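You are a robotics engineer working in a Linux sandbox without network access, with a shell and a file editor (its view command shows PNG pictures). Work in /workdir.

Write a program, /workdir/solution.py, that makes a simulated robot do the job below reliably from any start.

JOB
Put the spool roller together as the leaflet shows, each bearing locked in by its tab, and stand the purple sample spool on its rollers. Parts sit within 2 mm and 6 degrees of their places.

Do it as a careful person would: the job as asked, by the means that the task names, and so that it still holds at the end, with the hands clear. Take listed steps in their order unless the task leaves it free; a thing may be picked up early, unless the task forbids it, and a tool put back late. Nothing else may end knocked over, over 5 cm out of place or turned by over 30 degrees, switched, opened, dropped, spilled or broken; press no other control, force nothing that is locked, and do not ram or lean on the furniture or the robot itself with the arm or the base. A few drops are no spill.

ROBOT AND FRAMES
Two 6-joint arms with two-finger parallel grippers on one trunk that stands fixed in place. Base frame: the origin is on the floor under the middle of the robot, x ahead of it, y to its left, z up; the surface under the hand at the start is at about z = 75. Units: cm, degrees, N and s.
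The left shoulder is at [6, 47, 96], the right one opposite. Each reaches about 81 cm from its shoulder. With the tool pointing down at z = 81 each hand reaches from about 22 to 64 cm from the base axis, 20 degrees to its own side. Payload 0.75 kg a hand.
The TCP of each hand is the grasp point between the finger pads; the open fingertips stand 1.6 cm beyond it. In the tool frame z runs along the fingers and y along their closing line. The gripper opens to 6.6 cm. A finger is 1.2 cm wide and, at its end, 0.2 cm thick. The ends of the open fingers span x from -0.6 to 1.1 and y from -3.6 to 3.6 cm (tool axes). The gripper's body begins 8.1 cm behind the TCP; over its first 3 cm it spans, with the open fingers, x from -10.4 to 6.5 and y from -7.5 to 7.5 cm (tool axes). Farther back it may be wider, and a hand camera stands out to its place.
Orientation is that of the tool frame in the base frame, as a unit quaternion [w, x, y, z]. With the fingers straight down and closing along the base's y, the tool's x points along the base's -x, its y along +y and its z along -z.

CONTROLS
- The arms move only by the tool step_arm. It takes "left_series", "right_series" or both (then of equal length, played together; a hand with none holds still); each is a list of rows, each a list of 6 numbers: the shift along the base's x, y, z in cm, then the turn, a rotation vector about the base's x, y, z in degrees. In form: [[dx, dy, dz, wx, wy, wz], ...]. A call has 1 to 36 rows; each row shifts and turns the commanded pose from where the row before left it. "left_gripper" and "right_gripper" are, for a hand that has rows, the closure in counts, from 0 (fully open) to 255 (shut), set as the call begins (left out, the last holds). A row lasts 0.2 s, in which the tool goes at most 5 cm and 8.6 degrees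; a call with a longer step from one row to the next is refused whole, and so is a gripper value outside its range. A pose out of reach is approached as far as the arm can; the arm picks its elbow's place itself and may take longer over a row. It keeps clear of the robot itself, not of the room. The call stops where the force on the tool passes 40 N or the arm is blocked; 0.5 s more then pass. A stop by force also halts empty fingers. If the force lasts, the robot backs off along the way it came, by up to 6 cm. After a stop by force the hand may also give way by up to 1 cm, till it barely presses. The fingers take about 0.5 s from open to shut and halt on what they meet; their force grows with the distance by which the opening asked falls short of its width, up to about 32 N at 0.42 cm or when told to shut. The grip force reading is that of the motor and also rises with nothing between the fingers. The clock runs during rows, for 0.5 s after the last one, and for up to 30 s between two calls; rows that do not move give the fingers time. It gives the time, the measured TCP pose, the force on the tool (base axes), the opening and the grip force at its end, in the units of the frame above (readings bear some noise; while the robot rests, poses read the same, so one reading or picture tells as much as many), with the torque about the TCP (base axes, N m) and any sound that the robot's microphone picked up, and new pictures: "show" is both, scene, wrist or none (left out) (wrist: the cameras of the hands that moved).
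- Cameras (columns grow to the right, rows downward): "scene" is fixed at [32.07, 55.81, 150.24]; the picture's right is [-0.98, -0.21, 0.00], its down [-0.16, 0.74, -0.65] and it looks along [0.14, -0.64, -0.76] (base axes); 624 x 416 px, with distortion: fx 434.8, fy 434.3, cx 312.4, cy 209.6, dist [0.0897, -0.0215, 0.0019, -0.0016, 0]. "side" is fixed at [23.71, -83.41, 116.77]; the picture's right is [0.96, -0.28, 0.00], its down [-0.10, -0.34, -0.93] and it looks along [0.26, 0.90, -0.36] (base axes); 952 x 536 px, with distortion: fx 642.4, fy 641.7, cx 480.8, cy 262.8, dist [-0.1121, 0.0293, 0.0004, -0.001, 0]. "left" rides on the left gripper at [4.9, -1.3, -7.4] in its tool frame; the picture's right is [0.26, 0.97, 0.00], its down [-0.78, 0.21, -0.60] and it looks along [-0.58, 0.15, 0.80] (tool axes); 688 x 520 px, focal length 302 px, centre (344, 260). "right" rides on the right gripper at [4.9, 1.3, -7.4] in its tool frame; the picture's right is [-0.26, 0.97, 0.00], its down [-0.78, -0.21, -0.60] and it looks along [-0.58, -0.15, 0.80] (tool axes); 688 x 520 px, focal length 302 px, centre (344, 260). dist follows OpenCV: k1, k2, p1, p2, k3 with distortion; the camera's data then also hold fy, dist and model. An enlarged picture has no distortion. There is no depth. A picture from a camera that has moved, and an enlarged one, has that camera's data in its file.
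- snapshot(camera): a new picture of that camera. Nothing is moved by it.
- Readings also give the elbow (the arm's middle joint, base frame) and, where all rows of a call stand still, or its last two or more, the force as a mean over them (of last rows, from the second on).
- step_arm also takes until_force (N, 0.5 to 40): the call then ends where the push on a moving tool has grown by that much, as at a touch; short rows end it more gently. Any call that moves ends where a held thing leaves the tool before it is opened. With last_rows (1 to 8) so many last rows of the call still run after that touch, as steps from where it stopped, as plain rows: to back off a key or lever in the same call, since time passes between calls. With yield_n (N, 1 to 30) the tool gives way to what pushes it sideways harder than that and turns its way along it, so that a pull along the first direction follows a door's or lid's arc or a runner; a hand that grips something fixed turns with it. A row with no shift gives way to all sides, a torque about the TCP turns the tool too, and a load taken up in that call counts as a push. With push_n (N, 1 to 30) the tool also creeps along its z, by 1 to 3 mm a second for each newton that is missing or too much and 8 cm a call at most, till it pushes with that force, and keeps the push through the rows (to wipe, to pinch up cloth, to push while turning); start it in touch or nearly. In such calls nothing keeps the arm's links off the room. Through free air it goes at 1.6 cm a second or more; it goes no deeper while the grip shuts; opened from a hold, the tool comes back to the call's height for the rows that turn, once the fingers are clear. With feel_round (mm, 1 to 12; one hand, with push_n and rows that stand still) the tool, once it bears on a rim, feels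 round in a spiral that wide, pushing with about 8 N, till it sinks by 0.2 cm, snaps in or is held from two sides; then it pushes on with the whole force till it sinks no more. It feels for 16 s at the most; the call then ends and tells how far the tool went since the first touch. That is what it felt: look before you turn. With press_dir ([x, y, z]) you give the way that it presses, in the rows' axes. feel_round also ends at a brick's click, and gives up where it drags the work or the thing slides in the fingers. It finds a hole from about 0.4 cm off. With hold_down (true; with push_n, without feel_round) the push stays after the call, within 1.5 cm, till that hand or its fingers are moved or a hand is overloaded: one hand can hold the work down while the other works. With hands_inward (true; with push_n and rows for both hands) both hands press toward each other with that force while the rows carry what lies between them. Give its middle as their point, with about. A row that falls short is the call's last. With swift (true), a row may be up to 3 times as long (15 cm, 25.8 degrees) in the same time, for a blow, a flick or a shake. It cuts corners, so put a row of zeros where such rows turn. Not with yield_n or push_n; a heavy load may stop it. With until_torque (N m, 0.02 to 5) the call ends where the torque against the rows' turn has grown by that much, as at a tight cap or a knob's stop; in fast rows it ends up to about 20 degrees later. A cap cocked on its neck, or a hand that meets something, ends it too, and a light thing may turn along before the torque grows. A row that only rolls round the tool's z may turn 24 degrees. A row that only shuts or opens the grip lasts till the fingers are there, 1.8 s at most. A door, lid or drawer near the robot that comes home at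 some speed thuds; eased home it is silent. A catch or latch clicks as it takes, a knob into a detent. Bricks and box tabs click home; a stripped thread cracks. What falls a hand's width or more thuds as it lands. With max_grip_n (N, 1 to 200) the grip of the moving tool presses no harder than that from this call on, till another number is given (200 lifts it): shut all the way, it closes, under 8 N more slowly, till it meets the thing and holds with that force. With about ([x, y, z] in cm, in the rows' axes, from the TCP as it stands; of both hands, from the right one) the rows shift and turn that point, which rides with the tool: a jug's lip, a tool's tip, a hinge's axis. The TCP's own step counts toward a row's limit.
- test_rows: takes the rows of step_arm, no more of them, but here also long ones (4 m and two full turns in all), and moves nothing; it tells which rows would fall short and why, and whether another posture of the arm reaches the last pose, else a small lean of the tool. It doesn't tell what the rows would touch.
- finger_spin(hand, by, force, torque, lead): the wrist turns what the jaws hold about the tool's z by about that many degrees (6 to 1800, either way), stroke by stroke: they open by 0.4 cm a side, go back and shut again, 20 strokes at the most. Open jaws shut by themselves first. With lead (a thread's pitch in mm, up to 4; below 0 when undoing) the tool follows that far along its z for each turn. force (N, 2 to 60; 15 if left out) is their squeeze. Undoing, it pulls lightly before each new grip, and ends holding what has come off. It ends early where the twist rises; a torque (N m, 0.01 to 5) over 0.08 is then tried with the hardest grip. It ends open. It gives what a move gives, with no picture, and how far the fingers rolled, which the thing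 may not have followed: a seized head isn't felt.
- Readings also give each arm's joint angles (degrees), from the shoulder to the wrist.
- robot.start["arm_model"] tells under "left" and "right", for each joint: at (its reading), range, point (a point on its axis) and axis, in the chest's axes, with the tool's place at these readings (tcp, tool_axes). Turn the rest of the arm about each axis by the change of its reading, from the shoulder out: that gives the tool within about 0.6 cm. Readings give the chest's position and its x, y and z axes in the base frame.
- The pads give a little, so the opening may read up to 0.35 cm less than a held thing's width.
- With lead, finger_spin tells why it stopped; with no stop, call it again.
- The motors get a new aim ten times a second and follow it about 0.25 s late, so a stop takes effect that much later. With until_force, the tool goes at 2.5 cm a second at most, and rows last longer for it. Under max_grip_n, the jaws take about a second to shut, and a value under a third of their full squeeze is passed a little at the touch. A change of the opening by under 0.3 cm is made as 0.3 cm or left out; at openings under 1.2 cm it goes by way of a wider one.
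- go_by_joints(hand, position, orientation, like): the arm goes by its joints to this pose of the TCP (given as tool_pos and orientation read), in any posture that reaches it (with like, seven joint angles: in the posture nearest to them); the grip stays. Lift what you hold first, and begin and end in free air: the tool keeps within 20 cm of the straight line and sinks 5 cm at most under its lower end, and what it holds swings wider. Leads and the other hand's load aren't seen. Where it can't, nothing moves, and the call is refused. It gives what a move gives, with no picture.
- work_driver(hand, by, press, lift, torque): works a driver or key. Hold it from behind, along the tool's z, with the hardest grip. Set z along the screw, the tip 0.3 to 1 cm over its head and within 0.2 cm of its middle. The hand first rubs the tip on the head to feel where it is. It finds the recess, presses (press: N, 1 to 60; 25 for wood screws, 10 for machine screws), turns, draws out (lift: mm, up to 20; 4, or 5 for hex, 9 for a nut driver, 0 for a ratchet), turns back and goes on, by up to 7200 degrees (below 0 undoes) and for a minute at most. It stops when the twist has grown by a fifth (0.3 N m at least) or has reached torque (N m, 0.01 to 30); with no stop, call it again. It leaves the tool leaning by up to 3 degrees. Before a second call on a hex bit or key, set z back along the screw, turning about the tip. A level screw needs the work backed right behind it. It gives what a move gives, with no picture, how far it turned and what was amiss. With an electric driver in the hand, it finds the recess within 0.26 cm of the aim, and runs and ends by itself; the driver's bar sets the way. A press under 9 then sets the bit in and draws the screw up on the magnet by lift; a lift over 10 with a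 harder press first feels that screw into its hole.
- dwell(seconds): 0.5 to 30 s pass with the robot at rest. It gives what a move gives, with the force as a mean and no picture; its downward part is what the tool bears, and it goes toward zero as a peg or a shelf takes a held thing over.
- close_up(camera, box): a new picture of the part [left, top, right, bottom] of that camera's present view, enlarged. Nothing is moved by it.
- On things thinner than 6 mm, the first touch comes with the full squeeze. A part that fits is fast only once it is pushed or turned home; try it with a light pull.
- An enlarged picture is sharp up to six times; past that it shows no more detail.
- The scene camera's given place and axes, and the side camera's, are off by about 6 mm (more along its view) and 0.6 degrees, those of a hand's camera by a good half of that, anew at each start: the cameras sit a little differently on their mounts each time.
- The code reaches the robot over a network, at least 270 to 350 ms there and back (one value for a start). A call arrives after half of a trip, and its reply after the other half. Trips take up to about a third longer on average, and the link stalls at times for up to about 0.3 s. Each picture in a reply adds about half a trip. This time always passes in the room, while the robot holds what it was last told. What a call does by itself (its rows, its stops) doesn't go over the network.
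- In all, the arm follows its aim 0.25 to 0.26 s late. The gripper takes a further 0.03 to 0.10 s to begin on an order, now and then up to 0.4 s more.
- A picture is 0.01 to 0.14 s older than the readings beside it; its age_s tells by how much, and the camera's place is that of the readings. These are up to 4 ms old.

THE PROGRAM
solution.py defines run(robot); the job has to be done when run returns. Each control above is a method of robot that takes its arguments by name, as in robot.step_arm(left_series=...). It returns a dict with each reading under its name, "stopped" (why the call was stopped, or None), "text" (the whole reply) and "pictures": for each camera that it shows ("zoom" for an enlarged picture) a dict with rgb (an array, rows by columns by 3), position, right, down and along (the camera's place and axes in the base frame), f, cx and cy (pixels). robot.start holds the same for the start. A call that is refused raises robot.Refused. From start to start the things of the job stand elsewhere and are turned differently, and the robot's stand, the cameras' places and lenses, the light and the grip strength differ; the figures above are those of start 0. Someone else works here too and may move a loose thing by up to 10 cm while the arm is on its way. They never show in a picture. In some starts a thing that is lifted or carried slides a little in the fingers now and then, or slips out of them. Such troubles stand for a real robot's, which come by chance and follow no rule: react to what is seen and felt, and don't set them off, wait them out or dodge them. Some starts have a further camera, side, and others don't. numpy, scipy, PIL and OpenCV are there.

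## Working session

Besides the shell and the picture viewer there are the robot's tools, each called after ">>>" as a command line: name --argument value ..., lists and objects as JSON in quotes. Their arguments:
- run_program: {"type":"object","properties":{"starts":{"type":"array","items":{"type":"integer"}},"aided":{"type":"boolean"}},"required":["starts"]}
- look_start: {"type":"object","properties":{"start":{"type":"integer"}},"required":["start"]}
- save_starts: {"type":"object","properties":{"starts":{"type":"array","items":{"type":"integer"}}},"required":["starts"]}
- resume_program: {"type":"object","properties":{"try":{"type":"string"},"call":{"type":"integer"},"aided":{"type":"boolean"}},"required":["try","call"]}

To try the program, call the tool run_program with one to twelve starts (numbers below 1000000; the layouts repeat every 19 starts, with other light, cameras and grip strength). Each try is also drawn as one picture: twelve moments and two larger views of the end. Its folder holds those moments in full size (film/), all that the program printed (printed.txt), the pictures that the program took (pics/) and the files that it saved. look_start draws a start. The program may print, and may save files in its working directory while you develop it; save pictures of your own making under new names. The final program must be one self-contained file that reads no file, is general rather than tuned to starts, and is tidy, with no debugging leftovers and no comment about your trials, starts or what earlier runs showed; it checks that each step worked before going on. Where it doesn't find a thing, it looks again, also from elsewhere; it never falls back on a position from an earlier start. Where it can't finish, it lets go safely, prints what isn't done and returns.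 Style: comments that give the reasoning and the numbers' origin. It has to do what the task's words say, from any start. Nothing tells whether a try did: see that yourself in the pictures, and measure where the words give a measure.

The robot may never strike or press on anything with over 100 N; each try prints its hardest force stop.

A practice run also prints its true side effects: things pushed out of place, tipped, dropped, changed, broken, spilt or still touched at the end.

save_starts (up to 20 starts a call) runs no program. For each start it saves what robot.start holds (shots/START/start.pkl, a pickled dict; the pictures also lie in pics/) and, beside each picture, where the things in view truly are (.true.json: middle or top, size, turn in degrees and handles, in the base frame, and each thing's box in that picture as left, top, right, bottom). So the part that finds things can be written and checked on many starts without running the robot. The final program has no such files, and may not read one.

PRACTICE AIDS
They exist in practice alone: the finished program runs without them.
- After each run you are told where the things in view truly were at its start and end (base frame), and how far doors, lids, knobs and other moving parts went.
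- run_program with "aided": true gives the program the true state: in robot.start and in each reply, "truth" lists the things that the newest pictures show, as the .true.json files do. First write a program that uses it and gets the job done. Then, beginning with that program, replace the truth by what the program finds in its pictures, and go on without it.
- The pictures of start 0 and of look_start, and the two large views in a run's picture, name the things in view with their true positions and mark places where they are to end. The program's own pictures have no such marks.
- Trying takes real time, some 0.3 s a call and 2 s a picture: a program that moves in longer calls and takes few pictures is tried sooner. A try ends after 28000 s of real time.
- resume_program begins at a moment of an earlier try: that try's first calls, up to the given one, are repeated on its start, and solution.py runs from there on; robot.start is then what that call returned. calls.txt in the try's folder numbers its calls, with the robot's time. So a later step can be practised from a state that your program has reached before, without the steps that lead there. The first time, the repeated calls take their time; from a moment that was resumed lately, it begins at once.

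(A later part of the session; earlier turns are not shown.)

```bash
cd /workdir/dev; ls; wc -l src/*
```

```text
a1.py
a2.py
a3.py
base.py
base_fit.pkl
bearing_fit.pkl
build.sh
cal.pkl
cmp.py
cp.py
dbg.py
dev.py
e.py
e1.py
e10.py
e11.py
e12.py
e13.py
e14.py
e15.py
e16.py
e17.py
e18.py
e19.py
e2.py
e20.py
e21.py
e3.py
e4.py
e5.py
e6.py
e7.py
e8.py
e9.py
ed.py
fn.sh
frame_fit.pkl
full.py
geo.py
guide_fit.pkl
holds.pkl
ld.py
lib.py
lint.py
m_fing.py
m_frame.py
m_rest.py
mkhold.py
mont.py
off.py
olddev.py
quiet.py
rawof.py
roller_fit.pkl
shape.py
sm.py
spool_fit.pkl
src
src_bak1
src_bak2
src_bak3
src_bak4
src_bak5
src_bak6
t1.py
t10.py
t11.py
t12.py
t13.py
t2.py
t3.py
t4.py
t5.py
t6.py
t7.py
t8.py
t9.py
tab_fit.pkl
thold.py
truth.pkl
tsits.py
vh.py
x.py
   109 src/10_geo.py
   361 src/20_shapes.py
   236 src/30_arm.py
   249 src/40_vision.py
   107 src/50_kinds.py
    59 src/60_calib.py
   284 src/70_cell.py
   134 src/80_plan.py
   156 src/85_hands.py
   455 src/90_job.py
  2150 total
```

```bash
cd /workdir/dev; cat src/10_geo.py src/20_shapes.py src/30_arm.py
```

```text
"""Put the spool roller together as the leaflet shows and stand the sample spool on it."""
import collections
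import contextlib
import copy
import functools
import itertools
import math

import cv2
import numpy as np
from scipy.ndimage import gaussian_filter1d
from scipy.spatial import ConvexHull

X, Y, UP = np.eye(3)
RAD = math.pi / 180


def rot(vector):
    """The rotation matrix of a rotation vector in degrees."""
    return cv2.Rodrigues(np.asarray(vector, float) * RAD)[0]


def rotvec(R):
    return cv2.Rodrigues(np.ascontiguousarray(R))[0].ravel() / RAD


def pose(turn=(0, 0, 0), at=(0, 0, 0)):
    """A 4 x 4 pose from a rotation (matrix or vector) and a place."""
    T = np.eye(4)
    T[:3, :3] = turn if np.ndim(turn) == 2 else rot(turn)
    T[:3, 3] = at
    return T


def inv(T):
    return pose(T[:3, :3].T, -T[:3, :3].T @ T[:3, 3])


def carry(T, points):
    return np.asarray(points) @ T[:3, :3].T + T[:3, 3]


def nudge(T, step):
    """T shifted by step[:3] and turned in place by step[3:], both along the outer axes."""
    return pose(rot(step[3:]) @ T[:3, :3], T[:3, 3] + step[:3])


def shifted(T, by):
    return pose(T[:3, :3], T[:3, 3] + by)


def back_off(T, by):
    return T @ pose(at=(0, 0, -by))


def about(pivot, turn, by=(0, 0, 0)):
    """The motion that turns about a point and then shifts."""
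    return pose(turn, np.add(pivot, by)) @ pose(at=np.negative(pivot))


def heading(T):
    return math.atan2(T[1, 0], T[0, 0]) / RAD


def level(T, z):
    """T set upright at that height."""
    return pose((0, 0, heading(T)), (*T[:2, 3], z))


def apart(T, T0):
    """The nudge that takes T0 to T."""
    return np.concatenate([T[:3, 3] - T0[:3, 3], rotvec(T[:3, :3] @ T0[:3, :3].T)])


def unit(v):
    return v / (np.linalg.norm(v, axis=-1, keepdims=True) + 1e-12)


def norm(v):
    return float(np.linalg.norm(v))


def angle(a, b):
    return math.acos(np.clip(unit(a) @ unit(b), -1, 1)) / RAD


def spread(sigmas, T=None, pivot=None):
    """The covariance of a nudge of T, from deviations along and about the axes of pivot."""
    cov = np.diag(np.square(sigmas, dtype=float))
    if T is None:
        return cov
    pivot = T if pivot is None else pivot
    A = np.kron(np.eye(2), pivot[:3, :3])
    A[:3, 3:] = np.cross(pivot[:3, :3].T, T[:3, 3] - pivot[:3, 3]).T * RAD
    return A @ cov @ A.T


def blurred(info, cov):
    """What is left of an information matrix once an error of covariance cov is added."""
    return info - info @ np.linalg.solve(info + np.linalg.inv(cov), info)


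def fuse(expected, cov, seen, info):
    """Weigh a pose seen against one expected; gives the result and their misfit in deviations."""
    miss = apart(seen, expected)
    step = np.linalg.solve(np.linalg.inv(cov) + info, info @ miss)
    return nudge(expected, step), math.sqrt(max(0.0, miss @ blurred(info, cov) @ miss))


AXES = {'x': (1, 2, 0), 'y': (2, 0, 1), 'z': (0, 1, 2)}


def lift(axis, flat, height):
    """Points in space from points in the plane across an axis."""
    points = np.zeros((len(flat), 3))
    a, b, c = AXES[axis]
    points[:, a], points[:, b], points[:, c] = flat[:, 0], flat[:, 1], height
    return points


def polygon(centre, radius, corners):
    turn = (np.arange(corners) + 0.5) * 2 * np.pi / corners
    return np.c_[np.cos(turn), np.sin(turn)] * radius + centre


def hull(points):
    """The planes (normal, distance) of the convex body round these points."""
    return np.unique(np.round(ConvexHull(points).equations * [1, 1, 1, -1], 6) + 0.0, axis=0)


def drum(axis, centre, radius, start, end):
    flat = polygon(centre, radius, 48 if radius > 3 else 24)
    return hull(np.vstack([lift(axis, flat, start), lift(axis, flat, end)]))


class Shape:
    """A body of convex pieces, each less an optional convex cut, with points along its edges."""

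    face = None

    def __init__(self, spacing):
        self.spacing = spacing
        self.pieces, self.drums, self.lines = [], [], []

    def line(self, a, b, drawn=False):
        a, b = np.array(a, float), np.array(b, float)
        n = max(1, round(norm(b - a) / self.spacing))
        self.lines.append((a + np.outer((np.arange(n) + 0.5) / n, b - a),
                           np.tile(unit(b - a), (n, 1)), np.full(n, drawn)))

    def circle(self, axis, centre, radius, height, drawn=False):
        rim = polygon(0, 1, max(12, round(2 * np.pi * radius / self.spacing)))
        self.lines.append((lift(axis, rim * radius + centre, height),
                           lift(axis, rim[:, ::-1] * [-1, 1], 0), np.full(len(rim), drawn)))

    def loft(self, bottom, top, cut=None, edges=True):
        self.pieces.append((hull(np.vstack([bottom, top])), cut))
        for i in range(len(top) if edges else 0):
            self.line(bottom[i - 1], bottom[i])
            self.line(top[i - 1], top[i])
            self.line(bottom[i], top[i])

    def prism(self, axis, corners, start, end, **options):
        corners = np.array(corners, float)
        self.loft(lift(axis, corners, start), lift(axis, corners, end), **options)

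    def box(self, x0, x1, y0, y1, z0, z1, **options):
        self.prism('z', [(x0, y0), (x1, y0), (x1, y1), (x0, y1)], z0, z1, **options)

    def cylinder(self, axis, centre, radius, start, end, cut=None, rims=True):
        self.pieces.append((drum(axis, centre, radius, start, end), cut))
        for height in (start, end) if rims else ():
            self.circle(axis, centre, radius, height)
        n = max(2, round(abs(end - start) / self.spacing))
        self.drums.append((axis, np.array(centre, float), radius,
                           start + (np.arange(n) + 0.5) / n * (end - start)))

    def done(self):
        """Keep the points on real edges: a small ring round those is not half full, nor all."""
        points, tangents, drawn = map(np.concatenate, zip(*self.lines))
        a = unit(np.cross(tangents, np.eye(3)[np.abs(tangents).argmin(1)]))
        ring = polygon(0, 1, 16)
        ring = a[:, None] * ring[:, :1] + np.cross(tangents, a)[:, None] * ring[:, 1:]
        solid = self.distance(points[:, None] + 0.03 * ring) < 1e-6
        count = solid.sum(1)
        keep = drawn | ((count > 0) & (count <= 6)) | ((count >= 10) & (count <= 14))
        first = np.unique(np.round(points / 0.02).astype(int), axis=0, return_index=True)[1]
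        keep &= np.isin(np.arange(len(points)), first)
        self.points, self.tangents = points[keep], tangents[keep]
        self.outward = unit((ring * ~solid[..., None]).sum(1)[keep])
        self.skin = np.vstack([self.points] + [
            lift(axis, polygon(centre, radius, 12), height)
            for axis, centre, radius, heights in self.drums for height in heights[::4]])
        self.low, self.high = self.skin.min(0), self.skin.max(0)
        self.centre = (self.low + self.high) / 2
        self.radius = np.linalg.norm(self.skin - self.centre, axis=1).max()
        return self

    def distance(self, points):
        """How far points lie outside the body; too little off corners, which errs safe."""
        nearest = np.full(points.shape[:-1], np.inf)
        for planes, cut in self.pieces:
            d = (points @ planes[:, :3].T - planes[:, 3]).max(-1)
            if cut is not None:
                d = np.maximum(d, -(points @ cut[:, :3].T - cut[:, 3]).max(-1))
            nearest = np.minimum(nearest, d)
        return nearest

    def nearest(self, points, far):
        """The least distance of these points, if it is under far."""
        near = points[((points > self.low - far) & (points < self.high + far)).all(1)]
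        return min(far, self.distance(near).min()) if len(near) else far

    def edges(self, eye):
        """Points, tangents and outward ways of all edges, with the round sides seen from eye."""
        found = [(self.points, self.tangents, self.outward)]
        for axis, centre, radius, heights in self.drums:
            x, y = eye[list(AXES[axis][:2])] - centre
            for side in (-1, 1):
                turn = math.atan2(y, x) + side * math.acos(radius / max(radius, math.hypot(x, y)))
                way = np.tile([math.cos(turn), math.sin(turn)], (len(heights), 1))
                found.append((lift(axis, centre + radius * way, heights),
                              lift(axis, 0 * way, 1), lift(axis, 0.1 * way, 0)))
        return map(np.concatenate, zip(*found))

    def hides(self, eye, points):
        """Which of the sight lines from eye to points pass through the body."""
        rays = (points - eye).astype(np.float32)
        along = np.clip(rays @ (self.centre - eye) / (rays * rays).sum(1), 0, 1)
        near = np.linalg.norm(eye + along[:, None] * rays - self.centre, axis=1) < self.radius + 0.3
        hidden = np.zeros(len(points), bool)

        def span(planes, rays):
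            slope = planes[:, :3].astype(np.float32) @ rays.T + np.float32(1e-12)
            t = (planes[:, 3] - planes[:, :3] @ eye).astype(np.float32)[:, None] / slope
            return np.where(slope < 0, t, 0).max(0), np.where(slope > 0, t, 1).min(0).clip(max=1)

        for planes, cut in self.pieces:
            left = np.flatnonzero(near & ~hidden)
            if not len(left):
                break
            enter, leave = span(planes, rays[left])
            hit = enter < leave
            if cut is not None and hit.any():
                cut_enter, cut_leave = span(cut, rays[left[hit]])
                hit[hit] = (cut_enter > enter[hit]) | (cut_leave < leave[hit])
            hidden[left[hit]] = True
        return hidden


class Group:
    """Several (shape, pose) as one rigid shape, to be fitted to a picture together."""

    face = None

    def __init__(self, members):
        self.members = members
        skin = np.vstack([carry(T, shape.skin) for shape, T in members])
        self.centre = (skin.min(0) + skin.max(0)) / 2
        self.radius = np.linalg.norm(skin - self.centre, axis=1).max()

    def edges(self, eye):
        found = []
        for shape, T in self.members:
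            points, tangents, outward = shape.edges(carry(inv(T), eye))
            found.append((carry(T, points), tangents @ T[:3, :3].T, outward @ T[:3, :3].T))
        return map(np.concatenate, zip(*found))

    def hides(self, eye, points):
        return np.any([shape.hides(carry(inv(T), eye), carry(inv(T), points)) for shape, T in self.members], axis=0)


def clearance(bodies, others, far=1.0):
    """The least gap between two lists of (shape, pose) and to the table, if it is under far."""
    for shape, T in bodies:
        middle = carry(T, shape.centre)
        if middle[2] - shape.radius < TABLE + far:
            far = min(far, (shape.skin @ T[2, :3]).min() + T[2, 3] - TABLE)
        for other, U in others:
            if far > 0 and norm(carry(U, other.centre) - middle) < shape.radius + other.radius + far:
                between = inv(U) @ T
                far = other.nearest(carry(between, shape.skin), far)
                far = shape.nearest(carry(inv(between), other.skin), far)
    return far


TABLE, TRAY_FLOOR = 75.0, 75.4
SEAT_X, SEAT_Z = 3.0, 3.4
SLOT_Y, SLOT_FLOOR, BASE_TOP = 3.65, 0.4, 1.3
HOLE_X = -5.64


def frame_shape():
    """Origin under the middle of the plate; x along it, y toward the housings, z up."""
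    s = Shape(0.25)
    t = 0.567
    s.box(-5.2, 5.2, -t, t, 0, 1.4)
    for m in (-1, 1):
        c, seat = m * SEAT_X, (SEAT_Z, m * SEAT_X)
        pocket = drum('y', seat, 1.12, t - 0.72, 3)
        for k, end in ((m, m * 5.2), (-m, 0)):
            s.prism('y', [(1.4, end), (5, end), (5, c + k * 0.587), (4.8, c + k * 0.417),
                          (1.4, c + k * 0.417)], -t, t, cut=pocket)
            s.box(c + k * 1.525, c + k * 1.9, t, 1.189, 2.8, 4.98)
            s.box(c + k * 1.213, c + k * 1.525, 0.93, 1.189, 2.8, 4.98)
            s.line((c + k * 0.934, t, 2.8), (c + k * 0.934, 1.937, 2.8))
        s.box(c - 0.417, c + 0.417, -t, t, 1.4, 2.98, cut=pocket)
        s.box(c - 1.9, c + 1.9, t, 1.937, 1.9, 2.8, cut=drum('y', seat, 1.11, t - 0.01, 3))
        for radius, y in ((1.12, t), (1.12, t - 0.72), (1.11, 1.937)):
            s.circle('y', seat, radius, y)
    return s.done()


def tab_shape():
    """Origin under the middle of the blade; x along its width, z up to the rounded head."""
    s = Shape(0.15)
    s.prism('x', [(-0.1, 0), (0.1, 0), (0.15, 0.13), (0.15, 2.4), (-0.15, 2.4), (-0.15, 0.13)], -1.5, 1.5)
    r = 0.1
    low, high = np.array([-1.1, -0.6, 2.4]) + r, np.array([1.1, 0.6, 3.6]) - r
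    for axis, (a, b, c) in AXES.items():
        grown = np.eye(3)[c] * r
        s.box(*np.c_[low - grown, high + grown].ravel(), edges=False)
        for centre in itertools.product((low[a], high[a]), (low[b], high[b])):
            s.cylinder(axis, centre, r, low[c], high[c], rims=False)
    return s.done()


def bearing_shape():
    """A 608 bearing about the y axis, with the rims of its red seal."""
    s = Shape(0.15)
    s.face = Y
    s.cylinder('y', (0, 0), 1.1, -0.35, 0.35, cut=drum('y', (0, 0), 0.4, -1, 1))
    for y, radius in itertools.product((-0.35, 0.35), (0.4, 0.6, 0.925)):
        s.circle('y', (0, 0), radius, y, drawn=True)
    return s.done()


def roller_shape():
    """Body, flanges and stubs about the y axis."""
    s = Shape(0.2)
    s.cylinder('y', (0, 0), 0.9, -2.7, 2.7)
    for m in (-1, 1):
        s.cylinder('y', (0, 0), 1.3, m * 2.7, m * 3.0)
        s.cylinder('y', (0, 0), 0.39, m * 3.0, m * 4.15)
    return s.done()


def guide_shape():
    """Origin under the post; the ring's axis lies along x."""
    s = Shape(0.15)
    s.box(-0.5, 0.5, -0.6, 0.6, 0, 2.9)
    s.cylinder('x', (0, 3.6), 1.0, -0.5, 0.5, cut=drum('x', (0, 3.6), 0.45, -1, 1))
    for x in (-0.5, 0.5):
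        s.circle('x', (0, 3.6), 0.45, x)
    return s.done()


def base_shape():
    """Origin under the middle; the slots run along x, and the square hole lies at -x."""
    s = Shape(0.3)
    s.box(-6.6, 6.6, -6.5, 6.5, 0, SLOT_FLOOR, edges=False)
    for m in (-1, 1):
        for y0, y1 in ((0.62, 3.03), (4.27, 6.5)):
            s.box(-6.6, 6.6, m * y0, m * y1, 0, BASE_TOP, edges=False)
        for k in (-1, 1):
            s.box(k * 5.24, k * 6.6, m * 3.03, m * 4.27, 0, BASE_TOP, edges=False)
            s.line((k * 5.24, m * 3.03, BASE_TOP), (k * 5.24, m * 4.27, BASE_TOP))
            s.line((-5.24, m * (SLOT_Y + k * 0.62), BASE_TOP), (5.24, m * (SLOT_Y + k * 0.62), BASE_TOP))
        s.box(m * 6.6, HOLE_X + m * 0.52, -0.62, 0.62, 0, BASE_TOP, edges=False)
        s.line((HOLE_X - 0.52, m * 0.62, BASE_TOP), (HOLE_X + 0.52, m * 0.62, BASE_TOP))
        s.line((HOLE_X + m * 0.52, -0.62, BASE_TOP), (HOLE_X + m * 0.52, 0.62, BASE_TOP))
        for z in (0, BASE_TOP):
            s.line((m * 6.6, -5.9, z), (m * 6.6, 5.9, z), drawn=True)
            s.line((-6, m * 6.5, z), (6, m * 6.5, z), drawn=True)
    return s.done()


def spool_shape():
    """Flanges and wound filament about the y axis."""
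    s = Shape(0.5)
    hub = drum('y', (0, 0), 2.7, -4, 4)
    s.cylinder('y', (0, 0), 5.7, -2.21, 2.21, cut=hub)
    for m in (-1, 1):
        s.cylinder('y', (0, 0), 6.6, m * 2.21, m * 2.5, cut=hub)
        s.circle('y', (0, 0), 2.7, m * 2.5)
    return s.done()


def rails_shape(inner, outer, half_length, height):
    """Two low rails along y, on which a round part lies."""
    s = Shape(0.25)
    for m in (-1, 1):
        s.box(m * inner, m * outer, -half_length, half_length, 0, height)
    return s.done()


def holder_shape(half_x, half_y, wall, height):
    """A low wall round the place of a part on a tray."""
    s = Shape(0.25)
    for m in (-1, 1):
        s.box(-half_x - wall, half_x + wall, m * half_y, m * (half_y + wall), 0, height)
        s.box(m * half_x, m * (half_x + wall), -half_y, half_y, 0, height)
    return s.done()


# Cross-sections of a finger in the tool's axes, from the tip back: z, x from and to, y from and to.
# Its inner face leans, so the tip touches first.
FINGER = [(1.6, -0.145, 0.85, 0, 0.155), (-2.5, -1.65, 1.64, 0.4, 2.0),
          (-3.6, -2.6, 2.6, 0.5, 3.1), (-8.1, -2.7, 2.7, 0.9, 3.6)]


def finger_sections(side, gap=0.0):
    return [np.array([(x1, y0, z), (x0, y0, z), (x0, y1, z), (x1, y1, z)]) * [1, side, 1] + [0, side * gap / 2, 0]
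            for z, x0, x1, y0, y1 in FINGER]


def finger_shape(side):
    s = Shape(0.2)
    sections = finger_sections(side)
    s.loft(*sections[:2])
    s.spacing = 1.0
    s.loft(np.vstack(sections[1:3]), sections[3], edges=False)
    for i, k in itertools.product(range(4), (2, 3)):
        s.line(sections[k][i], sections[k][i - 1], drawn=True)
        s.line(sections[k][i], sections[k - 1][i], drawn=True)
    return s.done()


def fingertips_shape(gap):
    """The ends of both fingers, whose straight edges show where the camera sits."""
    s = Shape(0.15)
    for side in (-1, 1):
        tip, middle = finger_sections(side, gap)[:2]
        s.loft(tip, middle, edges=False)
        for i in range(4):
            s.line(tip[i - 1], tip[i], drawn=True)
            s.line(tip[i], tip[i] + 0.7 * (middle[i] - tip[i]), drawn=True)
    return s.done()


def palm_shape():
    """The gripper's body, its camera and the wrist."""
    s = Shape(0.8)
    s.box(-2.4, 2.4, -7.6, 7.6, -10.4, -7.7)
    s.box(2.4, 6.6, -2.5, 2.5, -9.9, -7.1)
    s.box(-10.8, 3, -2.7, 2.7, -14.4, -9.9)
    s.box(-4, 4, -4, 4, -24, -14.4)
    return s.done()


def block(*bounds):
    s = Shape(2.0)
    s.box(*bounds)
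    return s.done()


def tray_shape():
    s = holder_shape(9.5, 16.0, 0.5, 0.9)
    s.box(-10, 10, -16.5, 16.5, -0.4, 0, edges=False)
    return s


FINGERS = {side: finger_shape(side) for side in (-1, 1)}
PALM = palm_shape()
FOREARM_BODY = block(-3, 3, -3, 3, 0, 30)
STAND = block(0, 12.5, -60, 60, 76, 92)
CLUTTER = block(20, 24, -60, 60, TABLE, 100)



UPPER_ARM, FOREARM, HAND = 30.594, 30.0, 20.0
ELBOW_BEND = 11.31
DOWN = np.diag([-1.0, 1.0, -1.0])
OPEN, PAD_X = 6.6, 0.35
PAD = np.array([PAD_X, 0, 1.2])
VIEW, FOCAL = np.array([688, 520]), 302.3
STIFFNESS = np.array([43, 265, 227, 78, 37, 10.4]) * 100 * RAD
DEAD_BAND = np.array([0.2, 0.72, 0.43, 0.1, 0.1, 0.3])
WEIGHT = np.array([[0, 0, 0, 0], [1.0, 0.46, 0.09, 0], [0, 0.62, 0, 0], [0, 0, 0.63, 0], [0, 0, 0.52, 0], [0, 0, 0, -0.23]])


class Stopped(Exception):
    """A move ended early."""


def play(orders, gap=None):
    """Send joint aims, a row each, to one arm or to both: orders is {arm: aims}."""
    rows = {arm: arm.rows(aims) for arm, aims in orders.items()}
    grips = {} if gap is None else {arm.name + '_gripper': round(255 * (1 - min(gap, OPEN) / OPEN)) for arm in orders}
    first = next(iter(orders))
    for i in range(0, len(rows[first]), 36):
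        reply = first.robot.step_arm(**{arm.name + '_series': rows[arm][i:i + 36] for arm in orders}, **grips)
        for arm, aims in orders.items():
            arm.read(reply)
            arm.aim = aims[:i + 36][-1]
        if reply['stopped']:
            for arm in orders:
                arm.take_aim()
            raise Stopped(reply['stopped'])
        # Friction alone shows as up to 15 N, and no step here needs more than 10 N besides.
        if max(norm(arm.force) for arm in orders) > 28:
            raise Stopped('the hand presses on something')


class Arm:
    """One arm, moved in true poses: its readings are corrected by what its camera has seen."""

    def __init__(self, robot, name):
        self.robot, self.name = robot, name
        self.side = 1 if name == 'left' else -1
        self.shoulder = np.array([6.0, 47.0 * self.side, 96.0])
        self.signs = np.array([-self.side, 1, 1, -self.side, 1, -self.side])
        self.read(robot.start)
        self.aim, self.way = self.q.copy(), np.zeros(6)
        self.sag, self.empty_sag = np.zeros(6), np.zeros(6)
        self.held, self.hold, self.grasp = None, None, None
        self.drawn_mount = inv(self.read_pose) @ camera_pose(robot.start['pictures'][name])
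        self.set_errors(np.zeros(18))

    def set_errors(self, errors):
        """Offsets of the six joints, of the arm's foot (a nudge) and of the camera on its mount."""
        self.errors = errors
        self.foot = nudge(pose(at=self.shoulder), errors[6:12]) @ pose(at=-self.shoulder)
        self.mount = nudge(self.drawn_mount, errors[12:])

    def links(self, q):
        """The tool's pose by the drawing, with each joint's axis and a point on it."""
        a = q * self.signs
        turned = rot((0, 0, a[0]))
        forearm = turned @ rot((0, a[1] + a[2], 0))
        rolled = forearm @ rot((0, 0, a[3]))
        R = rolled @ rot((0, a[4], 0)) @ rot((0, 0, a[5]))
        elbow = self.shoulder + UPPER_ARM * (turned @ rot((0, a[1] + ELBOW_BEND, 0)))[:, 2]
        wrist = elbow + FOREARM * forearm[:, 2]
        axes = np.array([UP, turned[:, 1], turned[:, 1], forearm[:, 2], rolled[:, 1], R[:, 2]])
        points = np.array([self.shoulder, self.shoulder, elbow, wrist, wrist, wrist])
        return pose(R, wrist + HAND * R[:, 2]), axes * self.signs[:, None], points

    def solve(self, T, least_bend=0.0):
        """The joint angles (elbow up) of a pose by the drawing; the arm stretches out if too far."""
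        x, y, z = T[:3, 3] - HAND * T[:3, 2] - self.shoulder
        cos = (x * x + y * y + z * z - UPPER_ARM ** 2 - FOREARM ** 2) / (2 * UPPER_ARM * FOREARM)
        bend = max(least_bend * RAD, math.acos(min(1.0, max(-1.0, cos))))
        heading = math.atan2(y, x)
        rise = math.atan2(math.hypot(x, y), z) - math.atan2(
            FOREARM * math.sin(bend), UPPER_ARM + FOREARM * math.cos(bend))
        M = (rot((0, 0, heading / RAD)) @ rot((0, (rise + bend) / RAD, 0))).T @ T[:3, :3]
        q = np.array([heading, rise, bend, math.atan2(M[1, 2], M[0, 2]),
                      math.acos(min(1.0, max(-1.0, M[2, 2]))), math.atan2(M[2, 1], -M[2, 0])])
        return q / RAD * self.signs + [0, -ELBOW_BEND, ELBOW_BEND, 0, 0, 0]

    def tool_at(self, q):
        return self.foot @ self.links(q + self.errors[:6])[0]

    def joints_for(self, T):
        return self.solve(inv(self.foot) @ T, 15) - self.errors[:6]

    def room(self, T):
        """By how many degrees the joints keep inside their working ranges at this pose."""
        q = self.joints_for(T)
        stretch = norm(T[:3, 3] - HAND * T[:3, 2] - carry(self.foot, self.shoulder))
        return min(np.min(q - [-60, -60, 0, -110, 18, -168]), np.min([130, 67, 160, 110, 121, 168] - q),
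                   6 * (59.8 - stretch))

    @property
    def tool(self):
        return self.tool_at(self.q)

    def read(self, reply):
        w, *v = reply[self.name + '_orientation']
        turn = unit(np.array(v)) * 2 * math.atan2(norm(v), w) / RAD
        self.read_pose = pose(turn, reply[self.name + '_tool_pos'])
        self.q = self.solve(self.read_pose)
        self.gap = reply[self.name + '_finger_gap']
        self.force = np.array(reply[self.name + '_contact_force'])
        self.reply = reply

    def rows(self, aims):
        poses = [self.links(q)[0] for q in [self.aim, *aims]]
        return [apart(b, a).tolist() for a, b in zip(poses, poses[1:])]

    def take_aim(self):
        """Give the arm its own pose as its aim, so that the aim is known again."""
        self.aim, self.way = self.q.copy(), np.zeros(6)
        with contextlib.suppress(self.robot.Refused):
            self.read(self.robot.go_by_joints(hand=self.name, position=list(self.reply[self.name + '_tool_pos']),
                                              orientation=list(self.reply[self.name + '_orientation'])))

    def droop(self, q):
        """How far the aims must lead the joints to carry the arm's weight."""
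        T, axes, points = self.links(q)
        levers = np.array([unit(points[2] - points[1]), unit(points[3] - points[2]), T[:3, 2], T[:3, 0]])
        return self.sag + (axes * (WEIGHT @ np.cross(levers, UP))).sum(1)

    def take_up_slack(self, way, aim):
        """The aim, moved across each joint's dead band to the side that the joint is to go."""
        before, self.way = self.way, np.clip(way, -1, 1)
        return aim + DEAD_BAND * (self.way - before)

    def pressing(self, T, force, rows=3):
        """Aims that lead to T and beyond it by as much as makes the soft joints push with that force."""
        q = self.joints_for(T)
        _, axes, points = self.links(q)
        bend = np.cross(axes, carry(T, PAD) - points) @ force / STIFFNESS
        start = self.take_up_slack((q - self.q) / 0.1 + bend / DEAD_BAND, self.aim)
        goal = q + self.droop(q) + bend + DEAD_BAND * self.way
        return [start + (goal - start) * i / rows for i in range(rows + 1)]

    def press(self, force):
        play({self: self.pressing(self.tool, force)})

    def follow(self, path, speed=2.5, rest=2, learn=0.25, gap=None):
        """Move through joint angles in free air, at most speed cm a row, and learn the sag."""
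        aims, before, last = [], self.q, self.aim
        for q in path:
            ready = self.take_up_slack((q - before) / 0.1, last)
            if not aims and speed <= 1.5:
                # Else the joints would set off one by one, and the hand stray by up to 4 mm.
                aims, last = [ready], ready
            goal = q + self.droop(q) + DEAD_BAND * self.way
            step = apart(self.links(goal)[0], self.links(last)[0])
            n = math.ceil(max(norm(step[:3]) / speed, np.abs(goal - last).max() / (2.4 * speed),
                              norm(step[3:]) / 6.5, 1e-6))
            aims += [last + (goal - last) * (i + 1) / n for i in range(n)]
            start, before, last = before, q, goal
        play({self: aims + [last] * rest}, gap)
        slack = self.aim - self.q - self.droop(self.q)
        if learn and np.abs(slack).max() > 4:
            self.take_aim()
            raise Stopped(f'the {self.name} arm is held back')
        moved = np.abs(self.q - start) > 0.12
        expected = np.where(moved, DEAD_BAND * np.sign(self.q - start), np.clip(slack, -DEAD_BAND, DEAD_BAND))
        self.sag += (slack - expected) * learn

    def line(self, T, start=None):
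        """Joint angles along the straight way to T."""
        start = self.tool if start is None else start
        step = apart(T, start)
        n = math.ceil(max(norm(step[:3]) / 2.0, norm(step[3:]) / 5, 1e-6))
        return [self.joints_for(nudge(start, step * (i + 1) / n)) for i in range(n)]

    def move(self, T, **options):
        self.follow(self.line(T), **options)

    def glide(self, *poses, speed=0.25):
        """Move slowly through these poses, on a way where the tool may touch something."""
        path = [q for a, b in zip((self.tool, *poses), poses) for q in self.line(b, a)]
        self.follow(path, speed, rest=1, learn=0)

    def settle(self, T, point=PAD):
        """Correct until a point of the tool is where it would be at T; the joints scatter by 1 mm."""
        for _ in range(3):
            if norm((carry(self.tool, point) - carry(T, point)) * [1, 1, 0.6]) < 0.1:
                break
            self.follow([self.joints_for(T)], rest=1)

    def grip(self, gap):
        play({self: [self.aim] * 4}, gap)

    def take_up(self, thing, grasp, hold):
        """Note that the hand has a thing, at the pose hold in the tool's axes."""
        self.held, self.grasp, self.hold, self.empty_sag = thing, grasp, hold, self.sag.copy()

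    def put_off(self):
        """Note that the hand bears its thing no more."""
        self.held.T, self.held, self.sag = self.tool @ self.hold, None, self.empty_sag

    def fingers(self, T=None, gap=None):
        """The fingers as (shape, pose), with the tool at T."""
        T, gap = self.tool if T is None else T, self.gap if gap is None else gap
        return [(shape, T @ pose(at=(0, side * gap / 2, 0))) for side, shape in FINGERS.items()]

    def bulk(self, T):
        """The gripper's body and the forearm as (shape, pose), with the tool at T."""
        _, axes, points = self.links(self.joints_for(T) + self.errors[:6])
        along = unit(points[3] - points[2])
        forearm = self.foot @ pose(np.array([np.cross(axes[2], along), axes[2], along]).T, points[2])
        return [(PALM, T), (FOREARM_BODY, forearm)]

    def load(self, T):
        return [(self.held.shape, T @ self.hold)] if self.held else []

    def body(self, T, gap):
        return self.fingers(T, gap) + self.bulk(T) + self.load(T)

    def sight(self, point, turn, tilt):
        """A way from point to the camera: tilt off the vertical, and turned inward from the way to the shoulder."""
        x, y, _ = self.shoulder - point
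        return rot((0, 0, math.atan2(y, x) / RAD + self.side * turn)) @ rot((0, tilt, 0)) @ UP

    def picture(self, point=None, radius=None):
        """A picture of the whole view, or an enlarged one of that radius round a point."""
        if point is None:
            reply = self.robot.snapshot(camera=self.name)
        else:
            x, y, z = carry(inv(self.tool @ self.mount), point)
            z = max(z, 1.0)
            half = VIEW / 2 * np.clip(radius * FOCAL / z / (VIEW[1] / 2), 1 / 6, 1)
            middle = np.clip(VIEW / 2 + np.array([x, y]) * FOCAL / z, half, VIEW - half)
            reply = self.robot.close_up(camera=self.name, box=[round(v) for v in (*(middle - half), *(middle + half))])
        raw, = reply['pictures'].values()
        # The arm creeps a little between calls; the camera's given place tells how far.
        self.q = self.solve(camera_pose(raw) @ inv(self.drawn_mount))
        return Picture(raw, self.tool @ self.mount, self.fingers() + self.load(self.tool))
```

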